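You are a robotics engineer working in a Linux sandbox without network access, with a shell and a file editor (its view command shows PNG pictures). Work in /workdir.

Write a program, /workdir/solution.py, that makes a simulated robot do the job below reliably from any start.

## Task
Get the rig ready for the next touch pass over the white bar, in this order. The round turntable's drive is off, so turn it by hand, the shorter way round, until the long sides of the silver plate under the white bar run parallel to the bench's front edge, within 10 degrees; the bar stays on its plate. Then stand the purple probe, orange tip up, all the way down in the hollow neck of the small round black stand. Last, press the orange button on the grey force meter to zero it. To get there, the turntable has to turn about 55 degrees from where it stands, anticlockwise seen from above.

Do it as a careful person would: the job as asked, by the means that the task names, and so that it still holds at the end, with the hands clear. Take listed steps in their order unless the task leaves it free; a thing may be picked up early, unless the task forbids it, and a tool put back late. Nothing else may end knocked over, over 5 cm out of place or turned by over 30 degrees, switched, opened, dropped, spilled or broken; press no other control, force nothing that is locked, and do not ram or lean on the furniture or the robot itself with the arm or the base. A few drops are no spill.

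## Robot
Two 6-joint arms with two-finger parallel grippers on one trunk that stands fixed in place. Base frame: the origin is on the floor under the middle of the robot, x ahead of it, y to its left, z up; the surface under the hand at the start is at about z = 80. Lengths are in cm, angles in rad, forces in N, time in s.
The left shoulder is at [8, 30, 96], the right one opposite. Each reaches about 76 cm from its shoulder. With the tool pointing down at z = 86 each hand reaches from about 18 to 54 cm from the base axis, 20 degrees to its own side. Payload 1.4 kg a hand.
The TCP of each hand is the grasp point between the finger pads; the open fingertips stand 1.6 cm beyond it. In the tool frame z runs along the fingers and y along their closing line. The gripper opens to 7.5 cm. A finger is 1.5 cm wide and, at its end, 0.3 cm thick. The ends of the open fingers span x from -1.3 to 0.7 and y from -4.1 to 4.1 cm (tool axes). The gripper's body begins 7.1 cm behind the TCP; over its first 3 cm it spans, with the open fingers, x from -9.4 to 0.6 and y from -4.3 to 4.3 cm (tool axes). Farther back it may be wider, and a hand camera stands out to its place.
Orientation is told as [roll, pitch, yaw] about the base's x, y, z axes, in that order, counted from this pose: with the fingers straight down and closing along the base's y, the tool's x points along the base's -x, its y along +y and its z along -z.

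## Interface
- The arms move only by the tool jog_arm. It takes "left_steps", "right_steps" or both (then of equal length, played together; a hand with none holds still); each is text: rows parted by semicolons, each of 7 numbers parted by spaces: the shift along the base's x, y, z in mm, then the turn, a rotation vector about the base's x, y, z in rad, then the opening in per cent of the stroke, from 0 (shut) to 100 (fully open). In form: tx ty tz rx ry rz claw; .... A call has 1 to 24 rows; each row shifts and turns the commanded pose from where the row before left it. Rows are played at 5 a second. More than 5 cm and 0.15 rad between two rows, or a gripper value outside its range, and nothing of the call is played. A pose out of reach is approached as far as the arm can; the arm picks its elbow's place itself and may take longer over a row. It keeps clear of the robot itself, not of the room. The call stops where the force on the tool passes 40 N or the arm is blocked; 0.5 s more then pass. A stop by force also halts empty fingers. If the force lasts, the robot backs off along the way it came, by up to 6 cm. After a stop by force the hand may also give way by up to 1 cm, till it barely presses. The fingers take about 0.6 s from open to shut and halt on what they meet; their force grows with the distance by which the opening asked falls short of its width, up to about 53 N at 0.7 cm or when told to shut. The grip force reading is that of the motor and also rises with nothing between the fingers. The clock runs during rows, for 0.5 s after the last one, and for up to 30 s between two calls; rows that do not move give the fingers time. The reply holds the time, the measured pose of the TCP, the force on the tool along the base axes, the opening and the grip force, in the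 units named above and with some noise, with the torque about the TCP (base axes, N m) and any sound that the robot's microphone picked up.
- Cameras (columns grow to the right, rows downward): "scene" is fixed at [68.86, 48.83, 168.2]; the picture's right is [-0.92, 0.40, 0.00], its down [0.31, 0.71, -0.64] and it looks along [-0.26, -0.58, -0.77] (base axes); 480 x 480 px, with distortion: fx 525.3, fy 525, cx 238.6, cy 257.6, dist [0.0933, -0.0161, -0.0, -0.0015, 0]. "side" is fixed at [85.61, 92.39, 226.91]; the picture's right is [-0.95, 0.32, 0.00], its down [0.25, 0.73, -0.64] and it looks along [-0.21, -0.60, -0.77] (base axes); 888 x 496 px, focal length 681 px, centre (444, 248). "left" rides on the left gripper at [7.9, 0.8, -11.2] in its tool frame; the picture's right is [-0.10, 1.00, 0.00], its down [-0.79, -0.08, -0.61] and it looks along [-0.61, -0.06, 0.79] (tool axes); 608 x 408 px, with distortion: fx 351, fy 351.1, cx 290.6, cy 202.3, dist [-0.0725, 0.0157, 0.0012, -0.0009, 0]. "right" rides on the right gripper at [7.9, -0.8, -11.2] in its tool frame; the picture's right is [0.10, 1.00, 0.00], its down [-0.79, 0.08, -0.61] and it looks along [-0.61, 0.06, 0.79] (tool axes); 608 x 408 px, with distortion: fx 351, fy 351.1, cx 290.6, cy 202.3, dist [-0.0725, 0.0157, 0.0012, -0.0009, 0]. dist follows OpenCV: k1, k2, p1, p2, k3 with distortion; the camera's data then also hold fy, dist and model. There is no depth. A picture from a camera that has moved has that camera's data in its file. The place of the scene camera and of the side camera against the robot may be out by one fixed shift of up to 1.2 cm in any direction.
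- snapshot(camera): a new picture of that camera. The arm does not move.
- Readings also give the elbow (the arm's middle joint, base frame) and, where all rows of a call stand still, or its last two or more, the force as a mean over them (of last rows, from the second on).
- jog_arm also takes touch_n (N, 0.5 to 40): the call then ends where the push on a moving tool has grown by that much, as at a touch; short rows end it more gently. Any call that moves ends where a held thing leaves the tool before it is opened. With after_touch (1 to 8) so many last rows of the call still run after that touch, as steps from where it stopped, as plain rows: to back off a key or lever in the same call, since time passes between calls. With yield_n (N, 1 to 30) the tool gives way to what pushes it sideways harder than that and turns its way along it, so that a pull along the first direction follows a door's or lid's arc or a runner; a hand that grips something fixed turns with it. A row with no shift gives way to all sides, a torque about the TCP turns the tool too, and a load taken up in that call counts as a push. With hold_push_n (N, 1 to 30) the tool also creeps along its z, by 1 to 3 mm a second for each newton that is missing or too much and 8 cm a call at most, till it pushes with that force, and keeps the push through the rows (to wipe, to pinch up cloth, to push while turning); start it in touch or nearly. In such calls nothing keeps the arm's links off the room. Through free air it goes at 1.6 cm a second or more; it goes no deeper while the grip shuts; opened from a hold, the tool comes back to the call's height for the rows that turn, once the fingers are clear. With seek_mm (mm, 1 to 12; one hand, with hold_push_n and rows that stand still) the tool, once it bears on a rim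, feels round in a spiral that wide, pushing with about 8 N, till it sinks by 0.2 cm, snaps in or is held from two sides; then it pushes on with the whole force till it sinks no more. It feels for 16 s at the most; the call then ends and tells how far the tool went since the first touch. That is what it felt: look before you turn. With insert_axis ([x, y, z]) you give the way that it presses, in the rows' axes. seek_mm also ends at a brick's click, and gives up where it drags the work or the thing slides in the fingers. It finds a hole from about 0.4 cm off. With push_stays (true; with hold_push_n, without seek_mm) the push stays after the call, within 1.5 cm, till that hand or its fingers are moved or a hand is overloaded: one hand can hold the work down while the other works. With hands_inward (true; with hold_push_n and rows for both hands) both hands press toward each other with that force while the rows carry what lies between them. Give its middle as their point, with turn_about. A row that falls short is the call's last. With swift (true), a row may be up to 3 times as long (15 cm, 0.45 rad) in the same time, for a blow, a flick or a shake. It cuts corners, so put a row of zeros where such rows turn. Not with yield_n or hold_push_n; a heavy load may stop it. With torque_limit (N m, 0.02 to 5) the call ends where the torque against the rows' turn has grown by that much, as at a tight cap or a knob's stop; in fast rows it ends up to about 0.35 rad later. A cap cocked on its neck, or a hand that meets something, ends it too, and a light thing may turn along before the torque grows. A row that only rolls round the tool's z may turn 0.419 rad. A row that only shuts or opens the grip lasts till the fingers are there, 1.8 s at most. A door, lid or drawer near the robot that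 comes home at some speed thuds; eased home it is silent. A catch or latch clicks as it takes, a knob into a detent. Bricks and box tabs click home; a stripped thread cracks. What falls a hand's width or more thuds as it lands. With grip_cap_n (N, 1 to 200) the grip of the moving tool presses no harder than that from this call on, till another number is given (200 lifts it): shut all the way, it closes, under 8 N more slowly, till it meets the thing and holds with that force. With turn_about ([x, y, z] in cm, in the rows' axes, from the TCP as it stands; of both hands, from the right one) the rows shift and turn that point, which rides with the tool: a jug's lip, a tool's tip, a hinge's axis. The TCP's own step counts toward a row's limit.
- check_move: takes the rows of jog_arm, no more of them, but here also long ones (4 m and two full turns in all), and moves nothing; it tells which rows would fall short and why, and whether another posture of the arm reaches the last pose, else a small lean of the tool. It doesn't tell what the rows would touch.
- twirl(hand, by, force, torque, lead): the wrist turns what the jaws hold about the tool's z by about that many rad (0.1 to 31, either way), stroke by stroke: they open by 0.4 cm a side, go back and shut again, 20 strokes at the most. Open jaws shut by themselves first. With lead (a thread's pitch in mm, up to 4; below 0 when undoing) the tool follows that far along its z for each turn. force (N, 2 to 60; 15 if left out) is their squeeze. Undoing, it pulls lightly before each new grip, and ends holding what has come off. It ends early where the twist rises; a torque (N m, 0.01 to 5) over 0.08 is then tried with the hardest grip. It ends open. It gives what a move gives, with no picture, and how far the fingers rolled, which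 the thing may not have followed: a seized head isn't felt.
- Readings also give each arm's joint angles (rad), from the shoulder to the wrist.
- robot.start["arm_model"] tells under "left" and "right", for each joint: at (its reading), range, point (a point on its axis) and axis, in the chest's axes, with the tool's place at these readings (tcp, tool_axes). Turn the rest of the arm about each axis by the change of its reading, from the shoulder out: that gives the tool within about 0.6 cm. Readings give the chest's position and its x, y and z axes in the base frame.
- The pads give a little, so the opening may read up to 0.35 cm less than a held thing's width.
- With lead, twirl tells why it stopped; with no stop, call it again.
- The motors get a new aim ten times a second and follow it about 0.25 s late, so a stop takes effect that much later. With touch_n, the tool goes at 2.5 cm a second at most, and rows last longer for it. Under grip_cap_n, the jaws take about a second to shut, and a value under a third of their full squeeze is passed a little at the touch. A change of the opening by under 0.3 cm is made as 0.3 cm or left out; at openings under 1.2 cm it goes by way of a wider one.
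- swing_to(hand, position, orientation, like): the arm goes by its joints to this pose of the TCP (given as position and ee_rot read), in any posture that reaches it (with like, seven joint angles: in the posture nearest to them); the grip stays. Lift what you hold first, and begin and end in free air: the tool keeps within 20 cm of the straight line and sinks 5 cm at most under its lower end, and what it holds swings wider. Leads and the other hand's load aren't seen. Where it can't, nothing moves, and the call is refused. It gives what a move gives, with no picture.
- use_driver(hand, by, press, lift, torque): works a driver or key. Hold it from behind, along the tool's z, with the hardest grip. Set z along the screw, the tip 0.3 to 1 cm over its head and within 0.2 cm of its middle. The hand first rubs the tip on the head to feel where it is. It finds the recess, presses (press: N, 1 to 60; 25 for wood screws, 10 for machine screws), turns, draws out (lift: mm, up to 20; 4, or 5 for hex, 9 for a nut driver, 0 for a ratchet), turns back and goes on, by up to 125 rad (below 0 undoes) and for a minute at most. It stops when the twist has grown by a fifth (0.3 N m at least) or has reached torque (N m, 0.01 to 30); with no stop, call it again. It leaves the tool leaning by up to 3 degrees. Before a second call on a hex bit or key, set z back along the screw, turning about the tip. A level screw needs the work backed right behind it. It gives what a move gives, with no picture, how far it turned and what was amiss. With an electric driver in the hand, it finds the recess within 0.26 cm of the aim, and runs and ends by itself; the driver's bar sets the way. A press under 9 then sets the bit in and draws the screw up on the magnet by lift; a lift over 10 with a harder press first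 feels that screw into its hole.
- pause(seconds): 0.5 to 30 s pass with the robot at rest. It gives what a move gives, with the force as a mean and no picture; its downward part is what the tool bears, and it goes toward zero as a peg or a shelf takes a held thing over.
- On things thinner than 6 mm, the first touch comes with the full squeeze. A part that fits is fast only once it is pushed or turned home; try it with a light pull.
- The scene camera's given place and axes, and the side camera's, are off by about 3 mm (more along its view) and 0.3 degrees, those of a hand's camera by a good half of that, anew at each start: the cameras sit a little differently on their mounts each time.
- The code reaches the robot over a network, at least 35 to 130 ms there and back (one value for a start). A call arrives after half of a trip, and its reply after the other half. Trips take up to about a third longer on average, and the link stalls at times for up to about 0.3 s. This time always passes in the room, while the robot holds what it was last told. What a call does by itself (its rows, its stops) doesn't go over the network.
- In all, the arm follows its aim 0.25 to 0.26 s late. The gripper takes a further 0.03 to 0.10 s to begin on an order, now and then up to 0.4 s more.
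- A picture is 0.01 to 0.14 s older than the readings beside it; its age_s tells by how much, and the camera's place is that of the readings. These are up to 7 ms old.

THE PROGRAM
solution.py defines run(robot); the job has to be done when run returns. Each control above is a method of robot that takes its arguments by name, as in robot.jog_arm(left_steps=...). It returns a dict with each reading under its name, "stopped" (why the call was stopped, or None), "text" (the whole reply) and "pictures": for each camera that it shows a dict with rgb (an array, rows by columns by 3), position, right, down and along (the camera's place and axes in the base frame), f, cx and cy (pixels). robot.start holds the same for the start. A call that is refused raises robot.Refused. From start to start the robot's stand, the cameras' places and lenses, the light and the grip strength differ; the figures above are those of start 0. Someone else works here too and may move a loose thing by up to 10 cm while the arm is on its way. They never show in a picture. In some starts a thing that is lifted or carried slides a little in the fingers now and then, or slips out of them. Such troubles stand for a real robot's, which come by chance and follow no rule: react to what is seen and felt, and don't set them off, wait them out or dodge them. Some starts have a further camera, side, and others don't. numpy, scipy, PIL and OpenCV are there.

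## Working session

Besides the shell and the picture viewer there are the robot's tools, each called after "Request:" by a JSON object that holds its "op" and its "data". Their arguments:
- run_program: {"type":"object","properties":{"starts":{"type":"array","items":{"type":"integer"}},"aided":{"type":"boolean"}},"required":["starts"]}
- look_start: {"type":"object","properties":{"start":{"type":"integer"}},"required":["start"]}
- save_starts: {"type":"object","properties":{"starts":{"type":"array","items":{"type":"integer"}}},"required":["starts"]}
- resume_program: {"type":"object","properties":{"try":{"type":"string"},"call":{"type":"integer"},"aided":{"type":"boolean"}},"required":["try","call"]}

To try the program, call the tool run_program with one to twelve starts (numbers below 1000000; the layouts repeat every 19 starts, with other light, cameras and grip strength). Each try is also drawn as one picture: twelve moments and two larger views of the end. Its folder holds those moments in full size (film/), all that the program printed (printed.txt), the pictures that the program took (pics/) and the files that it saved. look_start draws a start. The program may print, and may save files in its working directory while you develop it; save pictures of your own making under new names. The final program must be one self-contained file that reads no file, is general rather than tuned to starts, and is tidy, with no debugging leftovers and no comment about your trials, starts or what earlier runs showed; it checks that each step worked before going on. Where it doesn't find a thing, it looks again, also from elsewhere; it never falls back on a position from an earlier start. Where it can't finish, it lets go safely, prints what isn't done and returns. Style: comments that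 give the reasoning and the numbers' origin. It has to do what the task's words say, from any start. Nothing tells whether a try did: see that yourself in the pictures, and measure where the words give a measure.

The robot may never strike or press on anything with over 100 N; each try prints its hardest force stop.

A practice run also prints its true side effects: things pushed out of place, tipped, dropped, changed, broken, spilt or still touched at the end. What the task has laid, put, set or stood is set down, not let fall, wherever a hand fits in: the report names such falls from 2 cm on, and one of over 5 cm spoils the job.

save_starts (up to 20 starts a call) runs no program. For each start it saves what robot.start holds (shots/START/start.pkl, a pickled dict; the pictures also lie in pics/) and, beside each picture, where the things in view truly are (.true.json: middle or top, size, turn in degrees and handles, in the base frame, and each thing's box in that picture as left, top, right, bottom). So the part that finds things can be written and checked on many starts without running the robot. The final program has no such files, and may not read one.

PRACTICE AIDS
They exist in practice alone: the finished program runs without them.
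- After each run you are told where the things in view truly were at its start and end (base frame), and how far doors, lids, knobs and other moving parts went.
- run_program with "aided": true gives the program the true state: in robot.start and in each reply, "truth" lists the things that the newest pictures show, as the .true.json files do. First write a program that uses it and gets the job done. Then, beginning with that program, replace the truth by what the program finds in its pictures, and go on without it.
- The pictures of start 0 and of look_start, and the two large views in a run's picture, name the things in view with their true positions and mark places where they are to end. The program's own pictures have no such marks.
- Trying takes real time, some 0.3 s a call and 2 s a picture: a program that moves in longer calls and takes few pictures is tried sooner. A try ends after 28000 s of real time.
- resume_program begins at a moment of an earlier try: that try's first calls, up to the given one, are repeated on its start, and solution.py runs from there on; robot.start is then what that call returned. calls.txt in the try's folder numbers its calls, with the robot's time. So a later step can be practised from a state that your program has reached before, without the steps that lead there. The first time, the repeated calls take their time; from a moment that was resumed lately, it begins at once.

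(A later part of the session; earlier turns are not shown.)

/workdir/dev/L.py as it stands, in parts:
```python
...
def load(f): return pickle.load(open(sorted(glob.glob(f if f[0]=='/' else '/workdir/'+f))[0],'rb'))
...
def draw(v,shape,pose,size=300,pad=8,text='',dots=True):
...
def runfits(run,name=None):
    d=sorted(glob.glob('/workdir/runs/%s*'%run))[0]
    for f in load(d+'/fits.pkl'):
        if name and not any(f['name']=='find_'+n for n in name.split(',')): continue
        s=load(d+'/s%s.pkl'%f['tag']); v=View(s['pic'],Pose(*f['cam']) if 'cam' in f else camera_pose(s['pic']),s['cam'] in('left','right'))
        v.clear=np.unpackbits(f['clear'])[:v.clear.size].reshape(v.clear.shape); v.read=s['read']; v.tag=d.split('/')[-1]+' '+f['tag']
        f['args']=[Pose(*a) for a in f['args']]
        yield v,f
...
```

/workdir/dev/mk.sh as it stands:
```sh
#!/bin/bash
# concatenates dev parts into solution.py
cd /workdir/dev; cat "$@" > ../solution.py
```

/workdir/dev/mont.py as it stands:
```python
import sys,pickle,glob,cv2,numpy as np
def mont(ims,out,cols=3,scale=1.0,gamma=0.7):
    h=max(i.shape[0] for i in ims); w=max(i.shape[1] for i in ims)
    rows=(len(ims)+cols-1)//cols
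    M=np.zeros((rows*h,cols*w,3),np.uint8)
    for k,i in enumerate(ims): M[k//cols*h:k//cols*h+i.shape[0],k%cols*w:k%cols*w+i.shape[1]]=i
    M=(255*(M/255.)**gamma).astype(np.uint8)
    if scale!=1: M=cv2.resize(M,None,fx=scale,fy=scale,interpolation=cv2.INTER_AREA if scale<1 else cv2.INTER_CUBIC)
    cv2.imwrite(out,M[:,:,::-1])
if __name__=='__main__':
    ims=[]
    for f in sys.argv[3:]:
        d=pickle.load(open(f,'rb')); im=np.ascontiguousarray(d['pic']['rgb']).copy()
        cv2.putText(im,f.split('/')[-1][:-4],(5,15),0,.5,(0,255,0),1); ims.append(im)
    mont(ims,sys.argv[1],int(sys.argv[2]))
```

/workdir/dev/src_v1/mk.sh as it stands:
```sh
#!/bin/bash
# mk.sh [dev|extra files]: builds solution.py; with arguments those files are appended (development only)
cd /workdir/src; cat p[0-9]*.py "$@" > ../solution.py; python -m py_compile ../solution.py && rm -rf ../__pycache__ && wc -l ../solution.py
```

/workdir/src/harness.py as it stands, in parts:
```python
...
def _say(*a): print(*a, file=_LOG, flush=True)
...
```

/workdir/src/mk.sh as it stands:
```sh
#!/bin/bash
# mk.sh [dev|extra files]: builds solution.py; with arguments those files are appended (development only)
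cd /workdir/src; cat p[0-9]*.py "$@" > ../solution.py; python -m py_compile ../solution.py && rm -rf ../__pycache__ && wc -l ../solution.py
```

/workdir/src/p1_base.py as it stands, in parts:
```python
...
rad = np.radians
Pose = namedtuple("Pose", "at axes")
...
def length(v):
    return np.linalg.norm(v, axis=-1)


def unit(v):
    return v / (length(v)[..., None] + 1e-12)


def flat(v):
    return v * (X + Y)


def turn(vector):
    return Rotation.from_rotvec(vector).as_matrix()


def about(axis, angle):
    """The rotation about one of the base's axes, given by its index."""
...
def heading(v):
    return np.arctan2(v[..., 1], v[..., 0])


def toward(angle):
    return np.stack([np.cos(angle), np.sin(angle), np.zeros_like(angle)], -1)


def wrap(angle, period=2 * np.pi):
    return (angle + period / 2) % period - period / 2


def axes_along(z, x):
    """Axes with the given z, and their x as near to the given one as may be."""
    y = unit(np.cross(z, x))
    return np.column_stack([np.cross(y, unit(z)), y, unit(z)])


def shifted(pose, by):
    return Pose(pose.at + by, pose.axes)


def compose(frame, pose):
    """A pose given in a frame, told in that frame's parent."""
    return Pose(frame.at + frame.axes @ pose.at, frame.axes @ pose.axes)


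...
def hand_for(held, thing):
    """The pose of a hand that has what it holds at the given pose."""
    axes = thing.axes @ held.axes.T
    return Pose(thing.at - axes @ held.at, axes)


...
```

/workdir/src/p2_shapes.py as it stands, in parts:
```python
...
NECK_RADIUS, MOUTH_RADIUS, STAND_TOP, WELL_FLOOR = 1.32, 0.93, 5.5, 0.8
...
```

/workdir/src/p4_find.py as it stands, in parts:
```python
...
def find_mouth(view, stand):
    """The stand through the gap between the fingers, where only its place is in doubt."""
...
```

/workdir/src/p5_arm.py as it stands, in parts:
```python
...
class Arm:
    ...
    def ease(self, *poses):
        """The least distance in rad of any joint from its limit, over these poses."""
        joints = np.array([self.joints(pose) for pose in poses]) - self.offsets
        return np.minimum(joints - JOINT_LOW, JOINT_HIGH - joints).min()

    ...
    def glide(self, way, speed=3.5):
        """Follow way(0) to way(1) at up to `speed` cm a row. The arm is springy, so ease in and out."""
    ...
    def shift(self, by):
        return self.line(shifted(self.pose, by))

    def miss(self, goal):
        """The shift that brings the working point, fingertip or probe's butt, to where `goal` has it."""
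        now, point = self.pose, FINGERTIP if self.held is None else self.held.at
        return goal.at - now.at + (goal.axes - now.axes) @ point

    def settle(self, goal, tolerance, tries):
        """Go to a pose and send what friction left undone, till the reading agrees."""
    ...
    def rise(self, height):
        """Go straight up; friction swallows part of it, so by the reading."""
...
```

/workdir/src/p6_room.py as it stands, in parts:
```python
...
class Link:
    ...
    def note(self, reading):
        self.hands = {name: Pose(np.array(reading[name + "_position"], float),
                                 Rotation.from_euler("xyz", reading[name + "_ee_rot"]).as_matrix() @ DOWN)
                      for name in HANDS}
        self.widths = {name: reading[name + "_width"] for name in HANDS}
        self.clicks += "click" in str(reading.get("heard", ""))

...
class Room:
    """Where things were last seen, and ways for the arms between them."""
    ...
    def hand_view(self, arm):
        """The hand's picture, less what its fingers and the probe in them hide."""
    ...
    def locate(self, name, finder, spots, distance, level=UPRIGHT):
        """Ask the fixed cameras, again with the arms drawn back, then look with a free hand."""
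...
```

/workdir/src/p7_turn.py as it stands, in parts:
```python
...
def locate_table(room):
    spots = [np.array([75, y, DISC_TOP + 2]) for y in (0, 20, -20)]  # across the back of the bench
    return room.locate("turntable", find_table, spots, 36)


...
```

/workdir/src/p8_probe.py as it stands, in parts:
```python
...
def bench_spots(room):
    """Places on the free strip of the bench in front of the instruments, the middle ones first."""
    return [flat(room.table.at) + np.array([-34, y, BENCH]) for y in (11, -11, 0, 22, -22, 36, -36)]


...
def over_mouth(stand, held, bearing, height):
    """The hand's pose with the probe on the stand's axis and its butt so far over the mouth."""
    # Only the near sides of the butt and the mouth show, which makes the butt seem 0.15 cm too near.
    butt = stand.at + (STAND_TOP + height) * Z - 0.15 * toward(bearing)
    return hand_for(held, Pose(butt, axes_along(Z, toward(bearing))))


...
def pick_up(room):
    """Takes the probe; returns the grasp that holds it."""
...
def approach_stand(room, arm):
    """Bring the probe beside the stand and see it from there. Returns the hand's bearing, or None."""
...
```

```bash
cd /workdir; grep -n "RESULT" runs/020_start2/log.txt | head; sed -n '1,400p' runs/020_start2/log.txt | grep -v "find_held" | awk 'NR>25' | cut -c1-150 | head -130
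```

```text
206:RESULT -40:ok8
340:RESULT -40:FAIL7
395:RESULT -40:ok1
428:RESULT -30:FAIL2
465:RESULT 90:ok0
477:RESULT 100:FAIL1
 20 t32 r rise.relax           n1  d[0.07 0.09 0.45] -> [42.27 15.19 81.86] w1.5 butt [50.  15.4 80.8] tilt 90 dir -179 st [50.0, -5.0]
 21 t34 r pick_up.rise         n4  d[0.   0.   3.98] -> [41.83 14.43 83.67] w1.5 butt [49.49 14.4  82.1 ] tilt 88 dir 180 st [50.0, -5.0]
 22 t35 r pick_up.rise         n3  d[0.   0.   2.17] -> [41.91 14.51 85.75] w1.5 butt [49.59 14.5  84.2 ] tilt 88 dir 180 st [50.0, -5.0]
 24 t39 r approach_stand.travel n14 d[ -0.16 -13.63   5.59] -> [41.77  1.54 91.43] w1.5 butt [47.03  5.34 86.55] tilt 58 dir -141 st [50.0, -5.0]
 25 t43 r approach_stand.travel n15 d[ 0.47 -8.01  5.86] -> [42.28 -6.41 97.42] w1.5 butt [42.5 -6.6 89.1] tilt 2 dir -27 st [50.0, -5.0]
    find_stand 026_right: [50.25 -5.42 80.64] z[-0.02  0.01  1.  ] x0.0 [128/184 128/184] 2.8s
    learn r off [ 0.2  1.  -0.1] -> [49.92 -5.52 80.3 ]
 27 t48 r sees_mouth.settle cmd[ 4.44  5.7  -0.67] est[-0.09 -0.53  3.67] true[ 0.02 -0.5   3.7 ] tilt 1
 28 t48 r sees_mouth.settle cmd[-0.06  0.54 -0.67] est[-0.08  0.1   2.95] true[0.01 0.14 3.  ] tilt 1
    find_mouth 029_right: [50.03 -5.28 80.32] z[ 0. -0.  1.] x0.0 [54/98 30/122] 0.1s
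 30 t50 r sees_mouth.settle cmd[-0.03 -0.03 -1.67] est[-0.16 -0.04  1.68] true[0.09 0.2  1.8 ] tilt 1
 31 t50 r sees_mouth.settle cmd[-0.11  0.2  -0.39] est[-0.05 -0.24  0.88] true[ 0.33 -0.24  1.  ] tilt 1
 32 t51 r sees_mouth.settle cmd[-0.1   0.24  0.42] est[-0.04  0.15  1.36] true[0.38 0.32 1.5 ] tilt 1
    find_mouth 033_right: [49.84 -5.08 80.35] z[-0. -0.  1.] x0.0 [69/111 29/106] 0.1s
 34 t52 r insert.lower cmd[-0.4  -0.28 -0.08] est[-0.08 -0.13  1.  ] true[0.01 0.14 1.1 ] tilt 1
 35 t53 r insert.lower cmd[-0.07  0.13 -0.08] est[-0.13 -0.18  1.01] true[-0.14  0.01  1.1 ] tilt 1
 36 t54 r insert.lower cmd[-0.02  0.18 -0.08] est[-0.15  0.11  1.09] true[-0.04  0.36  1.2 ] tilt 1
 37 t55 r insert.lower cmd[-0.   -0.11 -0.07] est[-0.18  0.14  1.13] true[-0.04  0.36  1.2 ] tilt 1
 38 t56 r insert.lower cmd[ 0.03 -0.14 -0.07] est[-0.14 -0.12  0.66] true[-0.21  0.09  0.7 ] tilt 1
 39 t56 r insert.lower cmd[-0.01  0.12 -0.08] est[-0.15 -0.12  0.64] true[-0.21  0.09  0.7 ] tilt 1
 40 t57 r insert.lower cmd[-0.    0.12 -0.07] est[-0.17 -0.11  0.64] true[-0.21  0.09  0.7 ] tilt 1
 41 t58 r insert.lower cmd[ 0.02  0.11 -0.07] est[-0.19  0.07  0.78] true[-0.19  0.23  0.8 ] tilt 1
 42 t59 r insert.lower cmd[ 0.04 -0.07 -0.3 ] est[-0.14  0.31  0.72] true[-0.1   0.44  0.8 ] tilt 1
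 43 t60 r rise.relax           n1  d[-0.01  0.06  0.59] -> [49.39 -4.16 94.49] w1.5 butt [50.2 -4.8 86.5] tilt 1 dir 117 st [50.0, -5.0]
 44 t61 r rub2.rise            n2  d[0.   0.   1.25] -> [49.35 -4.19 95.29] w1.5 butt [50.  -4.8 87.3] tilt 1 dir 90 st [50.0, -5.0]
 45 t62 r rub2.rise            n1  d[0.   0.   0.45] -> [49.37 -4.18 95.74] w1.5 butt [50.  -4.8 87.8] tilt 1 dir 90 st [50.0, -5.0]
 46 t62 r sees_mouth.settle cmd[ 0.   -0.05 -0.91] est[-0.17  0.23  1.75] true[-0.11  0.44  1.8 ] tilt 1
 47 t63 r sees_mouth.settle cmd[ 0.02 -0.23 -0.45] est[-0.13 -0.06  0.97] true[-0.14  0.01  1.  ] tilt 1
 48 t64 r sees_mouth.settle cmd[-0.02  0.06  0.33] est[-0.17 -0.15  0.94] true[-0.14  0.01  1.  ] tilt 2
 49 t65 r sees_mouth.settle cmd[ 0.09 -0.01  0.37] est[-0.14 -0.1   1.05] true[-0.14  0.01  1.1 ] tilt 1
    find_mouth 050_right: [49.88 -5.15 80.42] z[-0. -0.  1.] x0.0 [35/65 27/92] 0.1s
 51 t66 r insert.lower cmd[ 0.14 -0.06 -0.07] est[-0.27  0.03  1.04] true[-0.27  0.17  1.2 ] tilt 1
 52 t66 r insert.lower cmd[ 0.12 -0.03 -0.07] est[-0.12  0.03  1.02] true[-0.12  0.29  1.2 ] tilt 1
 53 t67 r insert.lower cmd[-0.03 -0.03 -0.3 ] est[-0.2  -0.04  0.75] true[-0.12  0.29  0.9 ] tilt 1
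 54 t68 r insert.lower cmd[ 0.05  0.04 -0.3 ] est[-0.07  0.06  0.61] true[-0.12  0.29  0.7 ] tilt 1
 55 t69 r insert.lower cmd[-0.08 -0.06 -0.3 ] est[-0.15 -0.16  0.22] true[-0.13  0.15  0.4 ] tilt 1
 56 t70 r insert.lower cmd[ 0.    0.16 -0.07] est[-0.14 -0.14  0.23] true[-0.13  0.15  0.4 ] tilt 1
 57 t70 r insert.lower cmd[-0.01  0.14 -0.08] est[-0.22  0.18  0.49] true[0.04 0.42 0.7 ] tilt 1
 58 t71 r insert.lower cmd[ 0.07 -0.18 -0.07] est[-0.15  0.24  0.56] true[-0.16  0.51  0.7 ] tilt 1
 59 t72 r rise.relax           n1  d[0.06 0.16 0.56] -> [49.48 -4.31 94.48] w1.5 butt [50.2 -4.5 86.5] tilt 1 dir 180 st [50.0, -5.0]
 60 t73 r rub2.rise            n2  d[0.   0.   1.36] -> [49.61 -4.22 95.78] w1.5 butt [50.3 -4.4 87.8] tilt 1 dir 180 st [50.0, -5.0]
 61 t74 r sees_mouth.settle cmd[-0.13 -0.33 -0.84] est[-0.24 -0.16  0.98] true[-0.21  0.09  1.1 ] tilt 1
 62 t75 r sees_mouth.settle cmd[0.01 0.16 0.32] est[-0.18 -0.24  1.01] true[-0.   0.   1.1] tilt 1
 63 t76 r sees_mouth.settle cmd[-0.05  0.24  0.29] est[-0.27  0.16  1.81] true[-0.17  0.51  2.  ] tilt 1
 64 t77 r sees_mouth.settle cmd[ 0.04 -0.16 -0.51] est[-0.22  0.25  1.66] true[-0.1   0.44  1.8 ] tilt 1
    find_mouth 065_right: [49.9  -5.14 80.37] z[ 0.   -0.01  1.  ] x0.0 [66/87 29/99] 0.1s
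 66 t78 r insert.lower cmd[ 0.04 -0.35 -0.07] est[-0.22 -0.3   0.93] true[-0.22 -0.05  1.  ] tilt 1
 67 t78 r insert.lower cmd[-0.01  0.3  -0.08] est[-0.21 -0.14  1.14] true[-0.21  0.09  1.2 ] tilt 1
 68 t79 r insert.lower cmd[-0.02  0.14 -0.08] est[-0.25  0.09  1.41] true[-0.12  0.3   1.5 ] tilt 1
 69 t80 r insert.lower cmd[ 0.02 -0.09 -0.3 ] est[-0.23  0.21  1.42] true[-0.16  0.51  1.5 ] tilt 1
 70 t81 r insert.lower cmd[-0.   -0.2  -0.07] est[-0.25 -0.12  0.72] true[-0.13  0.15  0.8 ] tilt 1
 71 t82 r insert.lower cmd[ 0.02  0.12 -0.07] est[-0.22 -0.13  0.68] true[-0.13  0.15  0.8 ] tilt 1
 72 t82 r insert.lower cmd[-0.    0.13 -0.08] est[-0.28 -0.01  0.82] true[-0.05  0.22  0.9 ] tilt 1
 73 t83 r insert.lower cmd[ 0.05  0.01 -0.3 ] est[-0.24  0.12  0.85] true[-0.12  0.3   0.9 ] tilt 1
 74 t84 r insert.lower cmd[ 0.01 -0.12 -0.07] est[-0.15  0.07  0.66] true[-0.18  0.37  0.7 ] tilt 1
 75 t85 r insert.lower cmd[-0.08 -0.07 -0.08] est[-0.18  0.07  0.63] true[-0.18  0.37  0.7 ] tilt 1
 76 t86 r insert.lower cmd[-0.05 -0.07 -0.3 ] est[-0.28 -0.07  0.26] true[-0.13  0.15  0.4 ] tilt 1
 77 t86 r insert.lower cmd[ 0.05  0.07 -0.3 ] est[-0.27  0.04  0.07] true[0.02 0.28 0.2 ] tilt 1
 78 t87 r insert.lower cmd[ 0.04 -0.03 -0.3 ] est[-0.18  0.1  -0.09] true[-0.1   0.43  0.  ] tilt 1
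 79 t88 r insert.lower cmd[-0.05 -0.09 -0.08] est[-0.16  0.08 -0.1 ] true[-0.1   0.43  0.  ] tilt 1
 80 t89 r insert.lower cmd[-0.07 -0.08 -0.08] est[-0.13  0.08 -0.11] true[-0.1   0.43  0.  ] tilt 2
 81 t90 r insert.lower cmd[-0.1  -0.08 -0.08] est[-0.15  0.11 -0.09] true[-0.02  0.5   0.01] tilt 2
 82 t90 r insert.lower cmd[-0.08 -0.1  -0.08] est[-0.21  0.12 -0.08] true[0.03 0.28 0.01] tilt 3
 83 t91 r insert.lower cmd[-0.02 -0.11 -0.08] est[-0.21  0.06 -0.09] true[-0.11  0.29  0.01] tilt 3
 84 t92 r rise.relax           n1  d[0.35 0.16 0.5 ] -> [49.16 -4.58 93.81] w1.5 butt [50.1  -4.9  85.91] tilt 2 dir 162 st [50.0, -5.0]
 85 t93 r rub2.rise            n2  d[0.   0.   1.96] -> [49.15 -4.45 95.34] w1.5 butt [50.  -4.8 87.4] tilt 2 dir 153 st [50.0, -5.0]
 86 t94 r sees_mouth.settle cmd[ 0.13  0.08 -0.47] est[-0.09  0.    1.8 ] true[-0.18  0.37  1.9 ] tilt 2
 87 t95 r sees_mouth.settle cmd[ 0.16  0.01 -0.5 ] est[-0.11  0.08  1.42] true[-0.18  0.37  1.6 ] tilt 1
    find_mouth 088_right: [49.95 -5.23 80.4 ] z[ 0. -0.  1.] x0.0 [62/83 46/117] 0.1s
 89 t96 r insert.lower cmd[ 0.17 -0.38 -0.07] est[-0.01 -0.53  0.48] true[-0.02 -0.28  0.6 ] tilt 1
 90 t97 r insert.lower cmd[-0.05  0.45 -0.08] est[-0.04 -0.07  1.01] true[0.08 0.06 1.2 ] tilt 1
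 91 t98 r rise.relax           n1  d[-0.05 -0.11  0.6 ] -> [49.41 -4.79 94.8 ] w1.5 butt [50.1 -5.1 86.8] tilt 1 dir 135 st [50.0, -5.0]
 92 t98 r rub2.rise            n2  d[0. 0. 1.] -> [49.47 -4.73 95.6 ] w1.5 butt [50.1 -5.  87.6] tilt 1 dir 135 st [50.0, -5.0]
 93 t99 r sees_mouth.settle cmd[-0.16  0.32 -0.7 ] est[-0.12  0.14  1.96] true[0.04 0.42 2.1 ] tilt 1
 94 t100 r sees_mouth.settle cmd[-0.04  0.   -0.66] est[-0.14  0.35  1.61] true[0.05 0.56 1.8 ] tilt 1
 95 t101 r sees_mouth.settle cmd[-0.02 -0.21 -0.31] est[-0.13  0.1   1.05] true[0.04 0.42 1.2 ] tilt 1
 96 t102 r sees_mouth.settle cmd[-0.03  0.03  0.25] est[-0.19  0.11  1.04] true[-0.12  0.29  1.2 ] tilt 1
    find_mouth 097_right: [49.87 -5.12 80.4 ] z[-0.   -0.01  1.  ] x0.0 [54/100 29/118] 0.1s
 98 t103 r insert.lower cmd[-0.04 -0.1  -0.08] est[-0.14 -0.    0.94] true[0.09 0.21 1.1 ] tilt 1
 99 t104 r insert.lower cmd[-0.02  0.14 -0.08] est[-0.11 -0.02  0.89] true[0.09 0.21 1.1 ] tilt 1
100 t104 r insert.lower cmd[-0.05  0.16 -0.08] est[-0.12  0.16  1.  ] true[0.1  0.35 1.2 ] tilt 1
101 t105 r insert.lower cmd[-0.04 -0.02 -0.3 ] est[-0.16  0.27  0.99] true[0.1  0.35 1.2 ] tilt 1
102 t106 r insert.lower cmd[-0.   -0.13 -0.07] est[-0.18  0.12  0.65] true[-0.12  0.29  0.8 ] tilt 1
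103 t107 r insert.lower cmd[ 0.02  0.02 -0.3 ] est[-0.14  0.09  0.43] true[-0.12  0.29  0.6 ] tilt 1
104 t108 r insert.lower cmd[-0.02  0.05 -0.3 ] est[-0.19  0.22  0.36] true[0.04 0.42 0.5 ] tilt 1
105 t108 r insert.lower cmd[ 0.03 -0.09 -0.3 ] est[-0.21  0.09 -0.17] true[0.09 0.21 0.  ] tilt 1
106 t109 r insert.lower cmd[ 0.04  0.04 -0.3 ] est[-0.17  0.1  -0.2 ] true[0.09 0.21 0.  ] tilt 1
107 t110 r insert.lower cmd[ 0.01  0.04 -0.3 ] est[-0.12  0.23 -0.21] true[0.04 0.42 0.  ] tilt 1
108 t111 r rise.relax           n1  d[ 0.03 -0.02  0.56] -> [49.48 -4.37 93.46] w1.5 butt [50.2 -4.7 85.5] tilt 1 dir 180 st [50.0, -5.0]
109 t112 r rub2.rise            n3  d[0.   0.   2.36] -> [49.35 -4.48 94.85] w1.5 butt [50.  -5.1 86.9] tilt 1 dir 90 st [50.0, -5.0]
110 t113 r rub2.rise            n1  d[0.   0.   0.97] -> [49.48 -4.43 95.88] w1.5 butt [50.1 -4.8 87.9] tilt 1 dir 90 st [50.0, -5.0]
111 t114 r sees_mouth.settle cmd[-0.15 -0.1  -0.97] est[-0.18 -0.04  1.6 ] true[0.08 0.21 1.7 ] tilt 1
112 t114 r sees_mouth.settle cmd[-0.07 -0.09 -0.3 ] est[-0.22 -0.19  1.13] true[-0.01 -0.14  1.2 ] tilt 1
    find_mouth 113_right: [49.83 -5.03 80.44] z[-0.   -0.01  1.  ] x0.0 [45/79 19/88] 0.1s
114 t116 r insert.lower cmd[-0.07 -0.03 -0.3 ] est[-0.24 -0.21  0.92] true[-0.14  0.01  1.1 ] tilt 1
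115 t116 r insert.lower cmd[-0.    0.08 -0.3 ] est[-0.19 -0.06  0.79] true[-0.12  0.29  1.  ] tilt 1
116 t117 r insert.lower cmd[-0.05 -0.07 -0.3 ] est[-0.22 -0.18  0.48] true[-0.14  0.01  0.7 ] tilt 1
117 t118 r insert.lower cmd[-0.03  0.05 -0.3 ] est[-0.25 -0.07  0.37] true[-0.27  0.16  0.6 ] tilt 1
118 t119 r insert.lower cmd[-0.   -0.06 -0.3 ] est[-0.23 -0.19 -0.09] true[-0.07  0.08  0.1 ] tilt 1
119 t120 r insert.lower cmd[-0.02  0.06 -0.3 ] est[-0.24 -0.14 -0.13] true[-0.07  0.08  0.1 ] tilt 1
120 t120 r insert.lower cmd[-0.    0.01 -0.3 ] est[-0.26  0.   -0.19] true[-0.12  0.29  0.1 ] tilt 1
121 t121 r insert.lower cmd[ 0.01 -0.13 -0.07] est[-0.15  0.01 -0.17] true[-0.12  0.29  0.  ] tilt 1
122 t122 r rise.relax           n1  d[0.18 0.1  0.59] -> [49.17 -4.37 93.64] w1.5 butt [50.  -4.9 85.7] tilt 1 dir 135 st [50.0, -5.0]
123 t123 r rub2.rise            n3  d[0.   0.   2.22] -> [49.35 -4.29 95.45] w1.5 butt [50.1 -4.9 87.5] tilt 1 dir 117 st [50.0, -5.0]
124 t124 r sees_mouth.settle cmd[ 0.17  0.04 -0.5 ] est[-0.09  0.24  1.75] true[-0.17  0.51  2.  ] tilt 1
125 t125 r sees_mouth.settle cmd[ 0.12 -0.21 -0.45] est[-0.   -0.13  0.85] true[-0.21  0.09  1.  ] tilt 1
126 t126 r sees_mouth.settle cmd[0.03 0.17 0.45] est[-0.07 -0.07  1.22] true[-0.06  0.22  1.4 ] tilt 1
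    find_mouth 127_right: [49.94 -5.17 80.47] z[-0.   -0.01  1.  ] x0.0 [43/70 31/94] 0.1s
128 t127 r insert.lower cmd[ 0.28 -0.04 -0.07] est[-0.11 -0.12  1.19] true[-0.06  0.22  1.4 ] tilt 1
129 t128 r insert.lower cmd[ 0.14  0.15 -0.07] est[ 0.06 -0.    1.25] true[0.1  0.35 1.5 ] tilt 1
130 t128 r insert.lower cmd[-0.03  0.04 -0.3 ] est[0.06 0.17 1.23] true[0.05 0.56 1.5 ] tilt 1
131 t129 r insert.lower cmd[-0.04 -0.13 -0.08] est[0.09 0.1  0.97] true[0.02 0.28 1.2 ] tilt 1
132 t130 r insert.lower cmd[-0.06 -0.07 -0.3 ] est[0.08 0.02 0.62] true[0.16 0.27 0.8 ] tilt 1
133 t131 r insert.lower cmd[-0.05  0.01 -0.3 ] est[0.02 0.01 0.52] true[0.16 0.27 0.7 ] tilt 1
134 t132 r insert.lower cmd[ 0.01  0.02 -0.3 ] est[0.08 0.11 0.4 ] true[0.04 0.42 0.6 ] tilt 1
135 t132 r insert.lower cmd[-0.06 -0.08 -0.3 ] est[-0.1   0.05  0.02] true[0.16 0.27 0.3 ] tilt 1
136 t133 r insert.lower cmd[ 0.13 -0.02 -0.07] est[ 0.06  0.03 -0.06] true[0.16 0.27 0.2 ] tilt 1
137 t134 r insert.lower cmd[-0.03  0.01 -0.3 ] est[ 0.06  0.13 -0.18] true[0.04 0.42 0.1 ] tilt 1
138 t135 r insert.lower cmd[-0.03 -0.1  -0.08] est[ 0.06  0.14 -0.2 ] true[0.17 0.27 0.  ] tilt 1
139 t136 r insert.lower cmd[-0.04 -0.11 -0.08] est[ 0.13  0.12 -0.22] true[0.18 0.41 0.  ] tilt 2
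140 t136 r insert.lower cmd[-0.1  -0.09 -0.08] est[ 0.12  0.12 -0.22] true[0.18 0.41 0.  ] tilt 2
141 t137 r insert.lower cmd[-0.09 -0.08 -0.08] est[ 0.04  0.12 -0.24] true[0.18 0.41 0.  ] tilt 2
142 t138 r insert.lower cmd[-0.02 -0.09 -0.3 ] est[ 0.14  0.09 -0.25] true[0.26 0.47 0.01] tilt 2
143 t139 r rise.relax           n1  d[0.45 0.13 0.7 ] -> [49.42 -4.79 93.51] w1.5 butt [50.1 -5.1 85.6] tilt 1 dir 135 st [50.0, -5.0]
144 t140 r rub2.rise            n3  d[0.   0.   2.36] -> [49.5  -4.81 95.06] w1.5 butt [50.  -5.1 87.1] tilt 1 dir 90 st [50.0, -5.0]
145 t141 r rub2.rise            n1  d[0.   0.   0.81] -> [49.55 -4.8  95.77] w1.5 butt [50.2 -5.1 87.8] tilt 1 dir 135 st [50.0, -5.0]
146 t142 r sees_mouth.settle cmd[-0.47  0.37 -0.8 ] est[-0.09  0.11  2.35] true[0.1  0.34 2.6 ] tilt 1
147 t143 r sees_mouth.settle cmd[-0.23 -0.01 -1.05] est[-0.33  0.29  1.59] true[0.11 0.49 1.9 ] tilt 1
148 t144 r sees_mouth.settle cmd[ 0.01 -0.18 -0.29] est[-0.3  -0.1   0.78] true[0.01 0.14 1.  ] tilt 1
149 t144 r sees_mouth.settle cmd[-0.02  0.21  0.52] est[-0.33  0.02  1.21] true[-0.05  0.22  1.5 ] tilt 1
```

```bash
cd /workdir; cat > src/x/e6.py <<'EOF'
def run(robot):
    room = Room(robot); room.table = locate_table(room); room.stand = room.locate("stand", find_stand, bench_spots(room), 28)
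    for _ in range(3):
        try: arm, _, lay = pick_up(room); bearing = approach_stand(room, arm); break
        except Slipped: print('slip')
    def truth():
        t = {x['name']: x for x in (_S['truth'] or [])}
        if not all(k in t for k in ('touch probe', 'rubber tip', 'probe stand')): return None
        F = about(2, bearing); c = np.array(t['touch probe']['centre']); b = c - 6.4 * unit(np.array(t['rubber tip']['centre']) - c)
        return (b - np.r_[t['probe stand']['centre'][:2], 85.5]) @ F, t['touch probe']['tilt'], t['probe stand']['centre'][:2]
    for off in [(0.35, 0), (0, 0.4), (-0.4, 0), (0.3, -0.3)]:
        aim = about(2, bearing) @ np.r_[off, 0]
        over = lambda h: shifted(over_mouth(room.stand, arm.held, bearing, h), aim)
        arm.settle(over_mouth(room.stand, arm.held, bearing, 3), 0.25, 4)
        room.stand = find_mouth(room.hand_view(arm), room.stand) or room.stand
        arm.settle(over(1.5), 0.2, 4)
        arm.shift(arm.miss(over(0.4)))
        a = truth()
        r = robot.jog_arm(**{arm.name + '_steps': '0 0 0 0 0 0 0'}, hold_push_n=4, seek_mm=6, insert_axis=[0, 0, -1])
        room.link.note(r); room.link.pictures = {}
        print(off, a, '->', truth(), 't', r['t'], r['stopped'])
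        _say(r['text'])
        arm.rise(room.stand.at[2] + STAND_TOP + 3 - compose(arm.pose, arm.held).at[2])
EOF
src/mk.sh harness.py x/e6.py
```

```text
1456 ../solution.py
```

Request:
{"op": "run_program", "data": {"starts": [2,0], "aided": true}}

```text
start 2: the program ran to its end; ended at 160 s after 66 calls; force stops 0; side effects: probe is still touched; picture: runs/021_start2/film.png
truly, at the start (base frame, cm): turntable middle [80.2, 4.7, 90.9], turned to 35.0 degrees (shut 0.0, open 90.0); touch probe middle [43.6, 15.0, 80.8], turned -90.0 degrees; probe stand well top [50.0, -5.0, 80.8], turned -90.0 degrees; tare button middle [67.5, -26.3, 85.2], slid to -0.0 (shut 0.0, open 0.4); rubber tip middle [37.1, 15.0, 80.8], turned -90.0 degrees; log button middle [63.7, -28.5, 85.2], slid to -0.0 (shut 0.0, open 0.4); plus jog button middle [64.2, 32.3, 85.6], slid to -0.0 (shut 0.0, open 0.4); minus jog button middle [64.2, 36.3, 85.6], slid to -0.0 (shut 0.0, open 0.4); sweep button middle [64.2, 40.7, 85.6], slid to -0.0 (shut 0.0, open 0.4); unit dial middle [66.3, -35.3, 85.7], turned to -40.0 degrees (shut -40.0, open 40.0); clear button middle [67.5, -30.7, 85.2], slid to -0.0 (shut 0.0, open 0.4); meter switch middle [66.3, -21.7, 85.7], turned to 60.0 degrees (shut 0.0, open 60.0); probe stand middle [50.0, -5.0, 82.7], turned -90.0 degrees; home button middle [64.2, 44.7, 85.6], slid to -0.0 (shut 0.0, open 0.4); stop knob middle [69.3, 29.9, 87.9], slid to 0.0 (shut 0.0, open 0.8); 20 g test weight middle [64.0, -46.3, 81.9], turned -90.0 degrees
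truly, at the end (base frame, cm): turntable middle [80.2, 4.7, 90.9], turned to 35.0 degrees (shut 0.0, open 90.0); touch probe middle [50.3, -5.6, 95.1], turned 60.0 degrees; probe stand well top [50.0, -4.8, 80.8], turned -90.0 degrees; tare button middle [67.5, -26.3, 85.2], slid to -0.0 (shut 0.0, open 0.4); rubber tip middle [50.3, -5.4, 101.6], turned 60.0 degrees; probe stand middle [50.0, -4.8, 82.7], turned -90.0 degrees; meter switch middle [66.3, -21.7, 85.7], turned to 60.0 degrees (shut 0.0, open 60.0); log button middle [63.7, -28.5, 85.2], slid to -0.0 (shut 0.0, open 0.4); white bar middle [81.3, 3.2, 95.0], turned -145.0 degrees; force plate middle [81.3, 3.2, 93.7], slid to -0.0 (shut 0.0, open 0.0); home button middle [64.2, 44.7, 85.6], slid to -0.0 (shut 0.0, open 0.4); sweep button middle [64.2, 40.7, 85.6], slid to -0.0 (shut 0.0, open 0.4); go button middle [64.2, 48.7, 85.6], slid to -0.0 (shut 0.0, open 0.4); clear button middle [67.5, -30.7, 85.2], slid to -0.0 (shut 0.0, open 0.4); minus jog button middle [64.2, 36.3, 85.6], slid to -0.0 (shut 0.0, open 0.4); plus jog button middle [64.2, 32.3, 85.6], slid to -0.0 (shut 0.0, open 0.4)
truly, parts that move: turntable turns from 0 (shut) to 90 (open) degrees: 35 at the start, 35 to 35 on the way, 35 at the end; tare button slides from 0 (shut) to 4 (open) mm: -0 at the start, -0 to -0 on the way, -0 at the end; log button slides from 0 (shut) to 4 (open) mm: -0 at the start, -0 to -0 on the way, -0 at the end; plus jog button slides from 0 (shut) to 4 (open) mm: -0 at the start, -0 to -0 on the way, -0 at the end; minus jog button slides from 0 (shut) to 4 (open) mm: -0 at the start, -0 to -0 on the way, -0 at the end; sweep button slides from 0 (shut) to 4 (open) mm: -0 at the start, -0 to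 -0 on the way, -0 at the end; unit dial turns from -40 (shut) to 40 (open) degrees: -40 at the start, -40 to -40 on the way, -40 at the end; clear button slides from 0 (shut) to 4 (open) mm: -0 at the start, -0 to -0 on the way, -0 at the end
(0.35, 0) (array([0.23, 0.19, 0.4 ]), 1, [50.0, -5.0]) -> (array([ 2.64, -0.52, -4.07]), 5, [49.9, -5.0]) t 71.3 stopped in row 1 (right hand): it sank and bears again, or is held from two sides; the commanded pose is now the measured one
(0, 0.4) (array([-0.09,  0.58,  0.6 ]), 0, [49.9, -5.0]) -> (array([0.9 , 1.41, 0.16]), 8, [49.9, -5.0]) t 97.8 None
(-0.4, 0) (array([-0.55,  0.19,  0.4 ]), 1, [49.9, -5.0]) -> (array([0.38, 0.46, 0.05]), 8, [50.0, -4.8]) t 126.9 None
(0.3, -0.3) (array([0.36, 0.04, 0.8 ]), 1, [50.0, -4.8]) -> (array([1.48, 0.72, 0.16]), 8, [50.0, -4.8]) t 155.9 None

start 0: the program ran to its end; ended at 189 s after 95 calls; force stops 0; side effects: probe is still touched; picture: runs/021_start0/film.png
truly, at the start (base frame, cm): turntable middle [80.2, -0.3, 90.9], turned to 35.0 degrees (shut 0.0, open 90.0); touch probe middle [43.6, 10.0, 80.8], turned -90.0 degrees; probe stand well top [50.0, -10.0, 80.8], turned -90.0 degrees; tare button middle [67.5, -31.3, 85.2], slid to -0.0 (shut 0.0, open 0.4); rubber tip middle [37.1, 10.0, 80.8], turned -90.0 degrees; probe stand middle [50.0, -10.0, 82.7], turned -90.0 degrees; minus jog button middle [64.2, 31.3, 85.6], slid to -0.0 (shut 0.0, open 0.4); log button middle [63.7, -33.5, 85.2], slid to -0.0 (shut 0.0, open 0.4); plus jog button middle [64.2, 27.3, 85.6], slid to -0.0 (shut 0.0, open 0.4); sweep button middle [64.2, 35.7, 85.6], slid to -0.0 (shut 0.0, open 0.4); home button middle [64.2, 39.7, 85.6], slid to -0.0 (shut 0.0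, open 0.4); meter switch middle [66.3, -26.7, 85.7], turned to 60.0 degrees (shut 0.0, open 60.0); go button middle [64.2, 43.7, 85.6], slid to -0.0 (shut 0.0, open 0.4); clear button middle [67.5, -35.7, 85.2], slid to -0.0 (shut 0.0, open 0.4); unit dial middle [66.3, -40.3, 85.7], turned to -40.0 degrees (shut -40.0, open 40.0); stop knob middle [69.3, 24.9, 87.9], slid to 0.0 (shut 0.0, open 0.8)
truly, at the end (base frame, cm): turntable middle [80.2, -0.3, 90.9], turned to 35.0 degrees (shut 0.0, open 90.0); touch probe middle [45.9, -11.6, 94.4], turned -143.0 degrees; probe stand well top [46.5, -11.6, 80.8], turned -92.0 degrees; tare button middle [67.5, -31.3, 85.2], slid to -0.0 (shut 0.0, open 0.4); rubber tip middle [45.8, -11.4, 100.9], turned -143.0 degrees; probe stand middle [46.5, -11.6, 82.7], turned -92.0 degrees; meter switch middle [66.3, -26.7, 85.7], turned to 60.0 degrees (shut 0.0, open 60.0); log button middle [63.7, -33.5, 85.2], slid to -0.0 (shut 0.0, open 0.4); go button middle [64.2, 43.7, 85.6], slid to -0.0 (shut 0.0, open 0.4); home button middle [64.2, 39.7, 85.6], slid to -0.0 (shut 0.0, open 0.4); sweep button middle [64.2, 35.7, 85.6], slid to -0.0 (shut 0.0, open 0.4); minus jog button middle [64.2, 31.3, 85.6], slid to -0.0 (shut 0.0, open 0.4); clear button middle [67.5, -35.7, 85.2], slid to -0.0 (shut 0.0, open 0.4); plus jog button middle [64.2, 27.3, 85.6], slid to -0.0 (shut 0.0, open 0.4); drive switch middle [68.9, 43.3, 86.1], turned to 0.0 degrees (shut 0.0, open 60.0); speed dial middle [68.9, 37.3, 86.1], turned to 40.0 degrees (shut -40.0, open 40.0)
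truly, parts that move: turntable turns from 0 (shut) to 90 (open) degrees: 35 at the start, 35 to 35 on the way, 35 at the end; tare button slides from 0 (shut) to 4 (open) mm: -0 at the start, -0 to -0 on the way, -0 at the end; minus jog button slides from 0 (shut) to 4 (open) mm: -0 at the start, -0 to -0 on the way, -0 at the end; log button slides from 0 (shut) to 4 (open) mm: -0 at the start, -0 to -0 on the way, -0 at the end; plus jog button slides from 0 (shut) to 4 (open) mm: -0 at the start, -0 to -0 on the way, -0 at the end; sweep button slides from 0 (shut) to 4 (open) mm: -0 at the start, -0 to -0 on the way, -0 at the end; home button slides from 0 (shut) to 4 (open) mm: -0 at the start, -0 to -0 on the way, -0 at the end; meter switch turns from 0 (shut) to 60 (open) degrees: 60 at the start, 60 to 60 on the way, 60 at the end
slip
(0.35, 0) (array([0.38, 0.32, 1.  ]), 1, [50.0, -10.0]) -> (array([ 0.54,  2.15, -2.69]), 4, [49.8, -10.1]) t 101.1 None
(0, 0.4) (array([-0.02,  0.64,  1.3 ]), 2, [49.0, -10.7]) -> (array([1.04, 0.74, 0.13]), 12, [49.0, -10.7]) t 128.3 None
(-0.4, 0) (array([-0.25,  0.45,  1.1 ]), 1, [48.3, -10.9]) -> (array([1.18, 0.73, 0.13]), 12, [48.3, -10.8]) t 157.8 None
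(0.3, -0.3) (array([ 0.34, -0.1 ,  1.2 ]), 1, [47.2, -11.4]) -> (array([0.73, 0.22, 0.1 ]), 10, [47.2, -11.4]) t 186.4 None
```

```bash
cd /workdir/dev; cat L.py | head -60; cat > u12.py <<'EOF'
from L import *
ims=[]
for v,f in list(runfits(sys.argv[1],'mouth'))[:int(sys.argv[2])]:
    ims.append(draw(v,stand_shape,Pose(*f['best'][1]),520,text=v.tag+' %d/%d'%f['best'][2][:2]))
mont(ims,'/workdir/v/a.png',3,gamma=.7)
EOF
python u12.py 020_start2 3
```

```text
# loads the src parts plus dev helpers
import glob as _g, pickle, json, sys, time
for _f in sorted(_g.glob('/workdir/src/p*.py')): exec(compile(open(_f).read(),_f,'exec'),globals())
from mont import mont
import glob
np.set_printoptions(precision=2,suppress=True,linewidth=170)
deg=np.degrees
def load(f): return pickle.load(open(sorted(glob.glob(f if f[0]=='/' else '/workdir/'+f))[0],'rb'))
def start(i):
    s=load(f'shots/{i}/start.pkl'); T={}
    for n in s['pictures']: T.update({t['name']:t for t in json.load(open(f'/workdir/shots/{i}/pics/000_{n}.true.json'))['things']})
    return s,T
def draw(v,shape,pose,size=300,pad=8,text='',dots=True):
    P,N,l,s=v.edges(shape,pose); uv=v.project(P); off,st=v.nearest_edges(P,N,l,s,2); seen=v.shows(P)
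    u=uv[seen] if seen.any() else uv
    lo,hi=u.min(0)-pad,u.max(0)+pad; k=(hi-lo).max()/size; o=(lo+hi)/2-k*size/2
    im=cv2.warpAffine(np.clip(v.rgb,0,255).astype(np.uint8),np.array([[k,0,o[0]],[0,k,o[1]]]),(size,size),flags=cv2.WARP_INVERSE_MAP|cv2.INTER_CUBIC)
    if dots:
      for p,a,b,c in zip((uv-o)/k,off,st,seen):
        if np.abs(p).max()<5000: cv2.circle(im,tuple(np.round(p).astype(int)),1,(0,0,255) if not c else (0,255,0) if abs(a)<1 and b>4.8 else (255,0,0),-1)
    cv2.putText(im,text,(3,12),0,.42,(0,255,255),1); return im
def fit_dims(items,shape,names,rounds=8,widths=(3,2)):
    "items: [view,pose,slack]; names: (global name, index or None)"
    G=globals()
    def get(): return np.array([G[n] if i is None else G[n][i] for n,i in names],float)
    def put(x):
        for (n,i),a in zip(names,x):
            if i is None: G[n]=a
            else: t=list(G[n]); t[i]=a; G[n]=tuple(t)
    for r in range(rounds):
        x=get(); H=np.eye(len(x))*10; g=np.zeros(len(x))
        for it in items:
            v,guess,slack=it[:3]; pose=it[3] if len(it)>3 else guess
            pose=Pose(pose.at,pose.axes); m=v.fit(shape,pose,slack,.05); pose=m.pose; it[3:]=[pose,m]
            P,N,l,s=v.edges(shape,pose); off,st=v.nearest_edges(P,N,l,s,widths[0]); sl=N/np.sum(N*N,-1,keepdims=True)
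            w=np.clip((st-3)/6,0,1)*v.shows(P)/(1+(off/1.2)**2)**2
            D=[]
            for e in np.eye(len(x))*1e-3: put(x+e); D.append(np.sum((v.edges(shape,pose)[0]-P)*sl,1)/1e-3)
            put(x); D=np.array(D).T; J=np.c_[sl,np.cross(P-pose.at,sl)]
            A=J.T@(w[:,None]*J)+np.diag(np.array(slack,float)**-2); B=J.T@(w[:,None]*D)
            H+=D.T@(w[:,None]*D)-B.T@np.linalg.solve(A,B); g+=D.T@(w*off)-B.T@np.linalg.solve(A,J.T@(w*off))
        put(x+np.linalg.solve(H,g))
    print([(n,i,round(float(a),2)) for (n,i),a in zip(names,get())])
def real(E): return [a[length(E[1])>0] for a in E]
def ms(m): return '%d/%d/%d'%m[1:4]
def runfits(run,name=None):
    d=sorted(glob.glob('/workdir/runs/%s*'%run))[0]
    for f in load(d+'/fits.pkl'):
        if name and not any(f['name']=='find_'+n for n in name.split(',')): continue
        s=load(d+'/s%s.pkl'%f['tag']); v=View(s['pic'],Pose(*f['cam']) if 'cam' in f else camera_pose(s['pic']),s['cam'] in('left','right'))
        v.clear=np.unpackbits(f['clear'])[:v.clear.size].reshape(v.clear.shape); v.read=s['read']; v.tag=d.split('/')[-1]+' '+f['tag']
        f['args']=[Pose(*a) for a in f['args']]
        yield v,f
def mkview(p,hand=False): return View(p,camera_pose(p),hand)
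```

View /workdir/v/a.png

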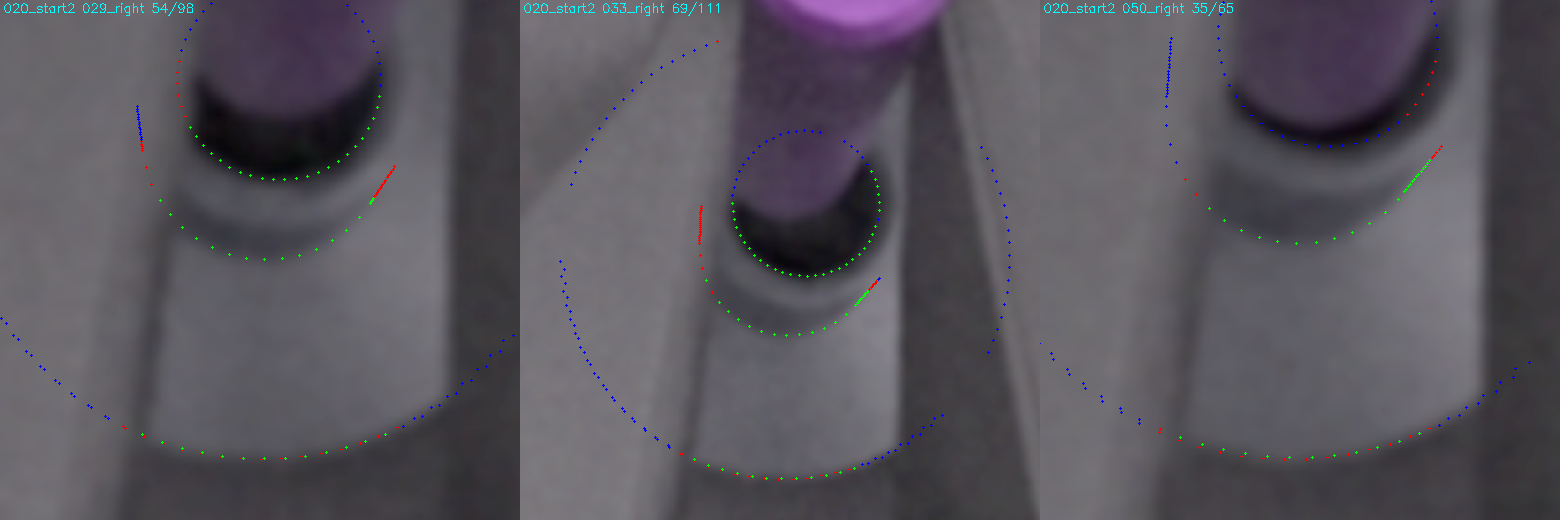

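```bash
cd /workdir/dev; python -c "import mujoco" 2>&1 | tail -1; cat > u13.py <<'EOF'
from L import *
ims=[load('runs/020_start2/s%s_right.pkl'%n)['pic']['rgb'] for n in ('026','029')]
mont([np.ascontiguousarray(i) for i in ims],'/workdir/v/a.png',2,gamma=.7)
EOF
python u13.py; head -5 ../runs/020_start2/calls.txt | cut -c1-250; nproc
```

```text
1 7.3 s jog_arm
2 10.0 s jog_arm
3 10.1 s snapshot
4 14.1 s jog_arm
5 17.9 s jog_arm
2
```

View /workdir/v/a.png

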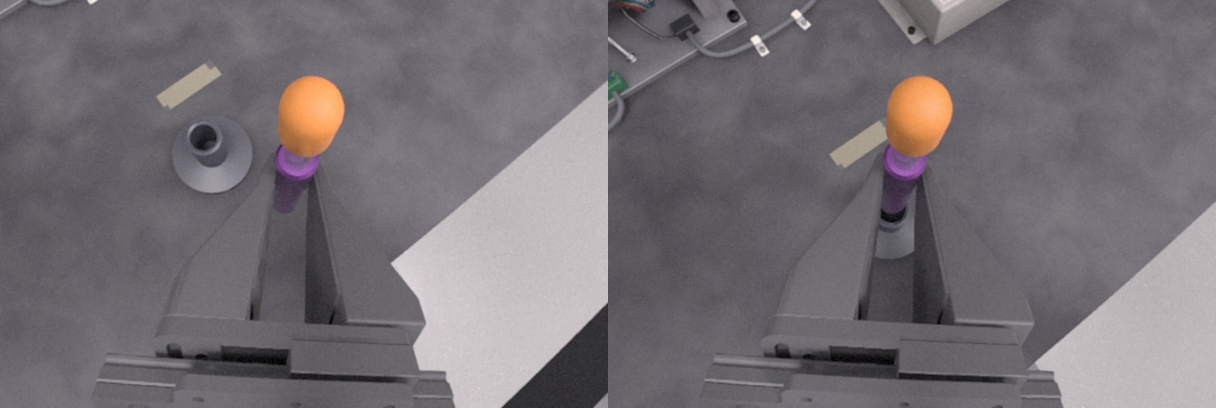

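```bash
cd /workdir; cat > src/x/e7.py <<'EOF'
def _truth():
    t = {x['name']: x for x in (_S['truth'] or [])}
    if not all(k in t for k in ('touch probe', 'rubber tip', 'probe stand')): return None
    c = np.array(t['touch probe']['centre']); d = unit(np.array(t['rubber tip']['centre']) - c)
    return c - 6.4 * d, np.r_[t['probe stand']['centre'][:2], 85.5], d

def trial(room, arm, bearing, d, th, off, wig):
    F = about(2, bearing); c = np.cross(Z, d)
    def pose(tilt, b, h, side=0):
        butt = room.stand.at + (STAND_TOP + h + 0.8 * np.sin(tilt)) * Z + b * d + side * c
        return hand_for(arm.held, Pose(butt, turn(tilt * c) @ axes_along(Z, toward(bearing))))
    if arm.ease(pose(th, 0, 3), pose(th, 0, -1), pose(0, 0, -4)) < 0.03: return '-'
    arm.settle(pose(th, -0.55, 3), 0.3, 3)
    room.hand_view(arm)
    T = _truth()
    if T is None: return '?'
    room.stand = Pose(compose(arm.pose, arm.held).at - (T[0] - T[1]) - STAND_TOP * Z + F @ np.r_[off, 0], np.eye(3))
    st0 = T[1]; tr = []
    def note():
        T = _truth(); tr.append(str((T[0] - T[1]) @ F))
    for h in (1.8, 1.0, 0.4): arm.shift(arm.miss(pose(th, -0.55, h)))
    note()
    h0 = compose(arm.pose, arm.held).at[2] - 0.8 * np.sin(th) - room.stand.at[2] - STAND_TOP
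    arm.shift((-0.6 - h0) * Z); note()
    arm.glide(lambda s: pose(th, -0.55 + 0.9 * s, -0.6 - 0.4 * s, wig * np.sin(4 * np.pi * s)), 0.25); note()
    arm.glide(lambda s: pose(th * (1 - s), 0.35 - 0.3 * s, -1 - 1.0 * s), 0.5); note()
    T = _truth(); ok = T[0][2] < 85.0 and length(flat(T[0] - T[1])) < 0.6
    _say('TRIAL', np.round(np.degrees(wrap(heading(d) - bearing))), np.degrees(th).round(), off, wig, *tr, 'stand %.1f' % length(T[1] - st0), ok)
    arm.rise(room.stand.at[2] + STAND_TOP + 2.5 - compose(arm.pose, arm.held).at[2])
    return ('Y' if ok else 'n') + '%.0f' % (10 * length(T[1] - st0))

def run(robot):
    room = Room(robot); room.table = locate_table(room); room.stand = room.locate("stand", find_stand, bench_spots(room), 28)
    for _ in range(3):
        try: arm, _, lay = pick_up(room); bearing = approach_stand(room, arm); break
        except Slipped: print('slip')
    arm.settle(over_mouth(room.stand, arm.held, bearing, 4), 0.4, 2)
    for th, wig in [(22, 0), (22, 0.4)]:
        for a in (0, 180, 90):
            print(th, wig, a, *[trial(room, arm, bearing, toward(bearing + rad(a)), rad(th), 0.4 * toward(rad(k))[:2], wig) for k in (0, 180, 90, 270, 45, 225)])
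EOF
src/mk.sh harness.py x/e7.py
```

```text
1473 ../solution.py
```

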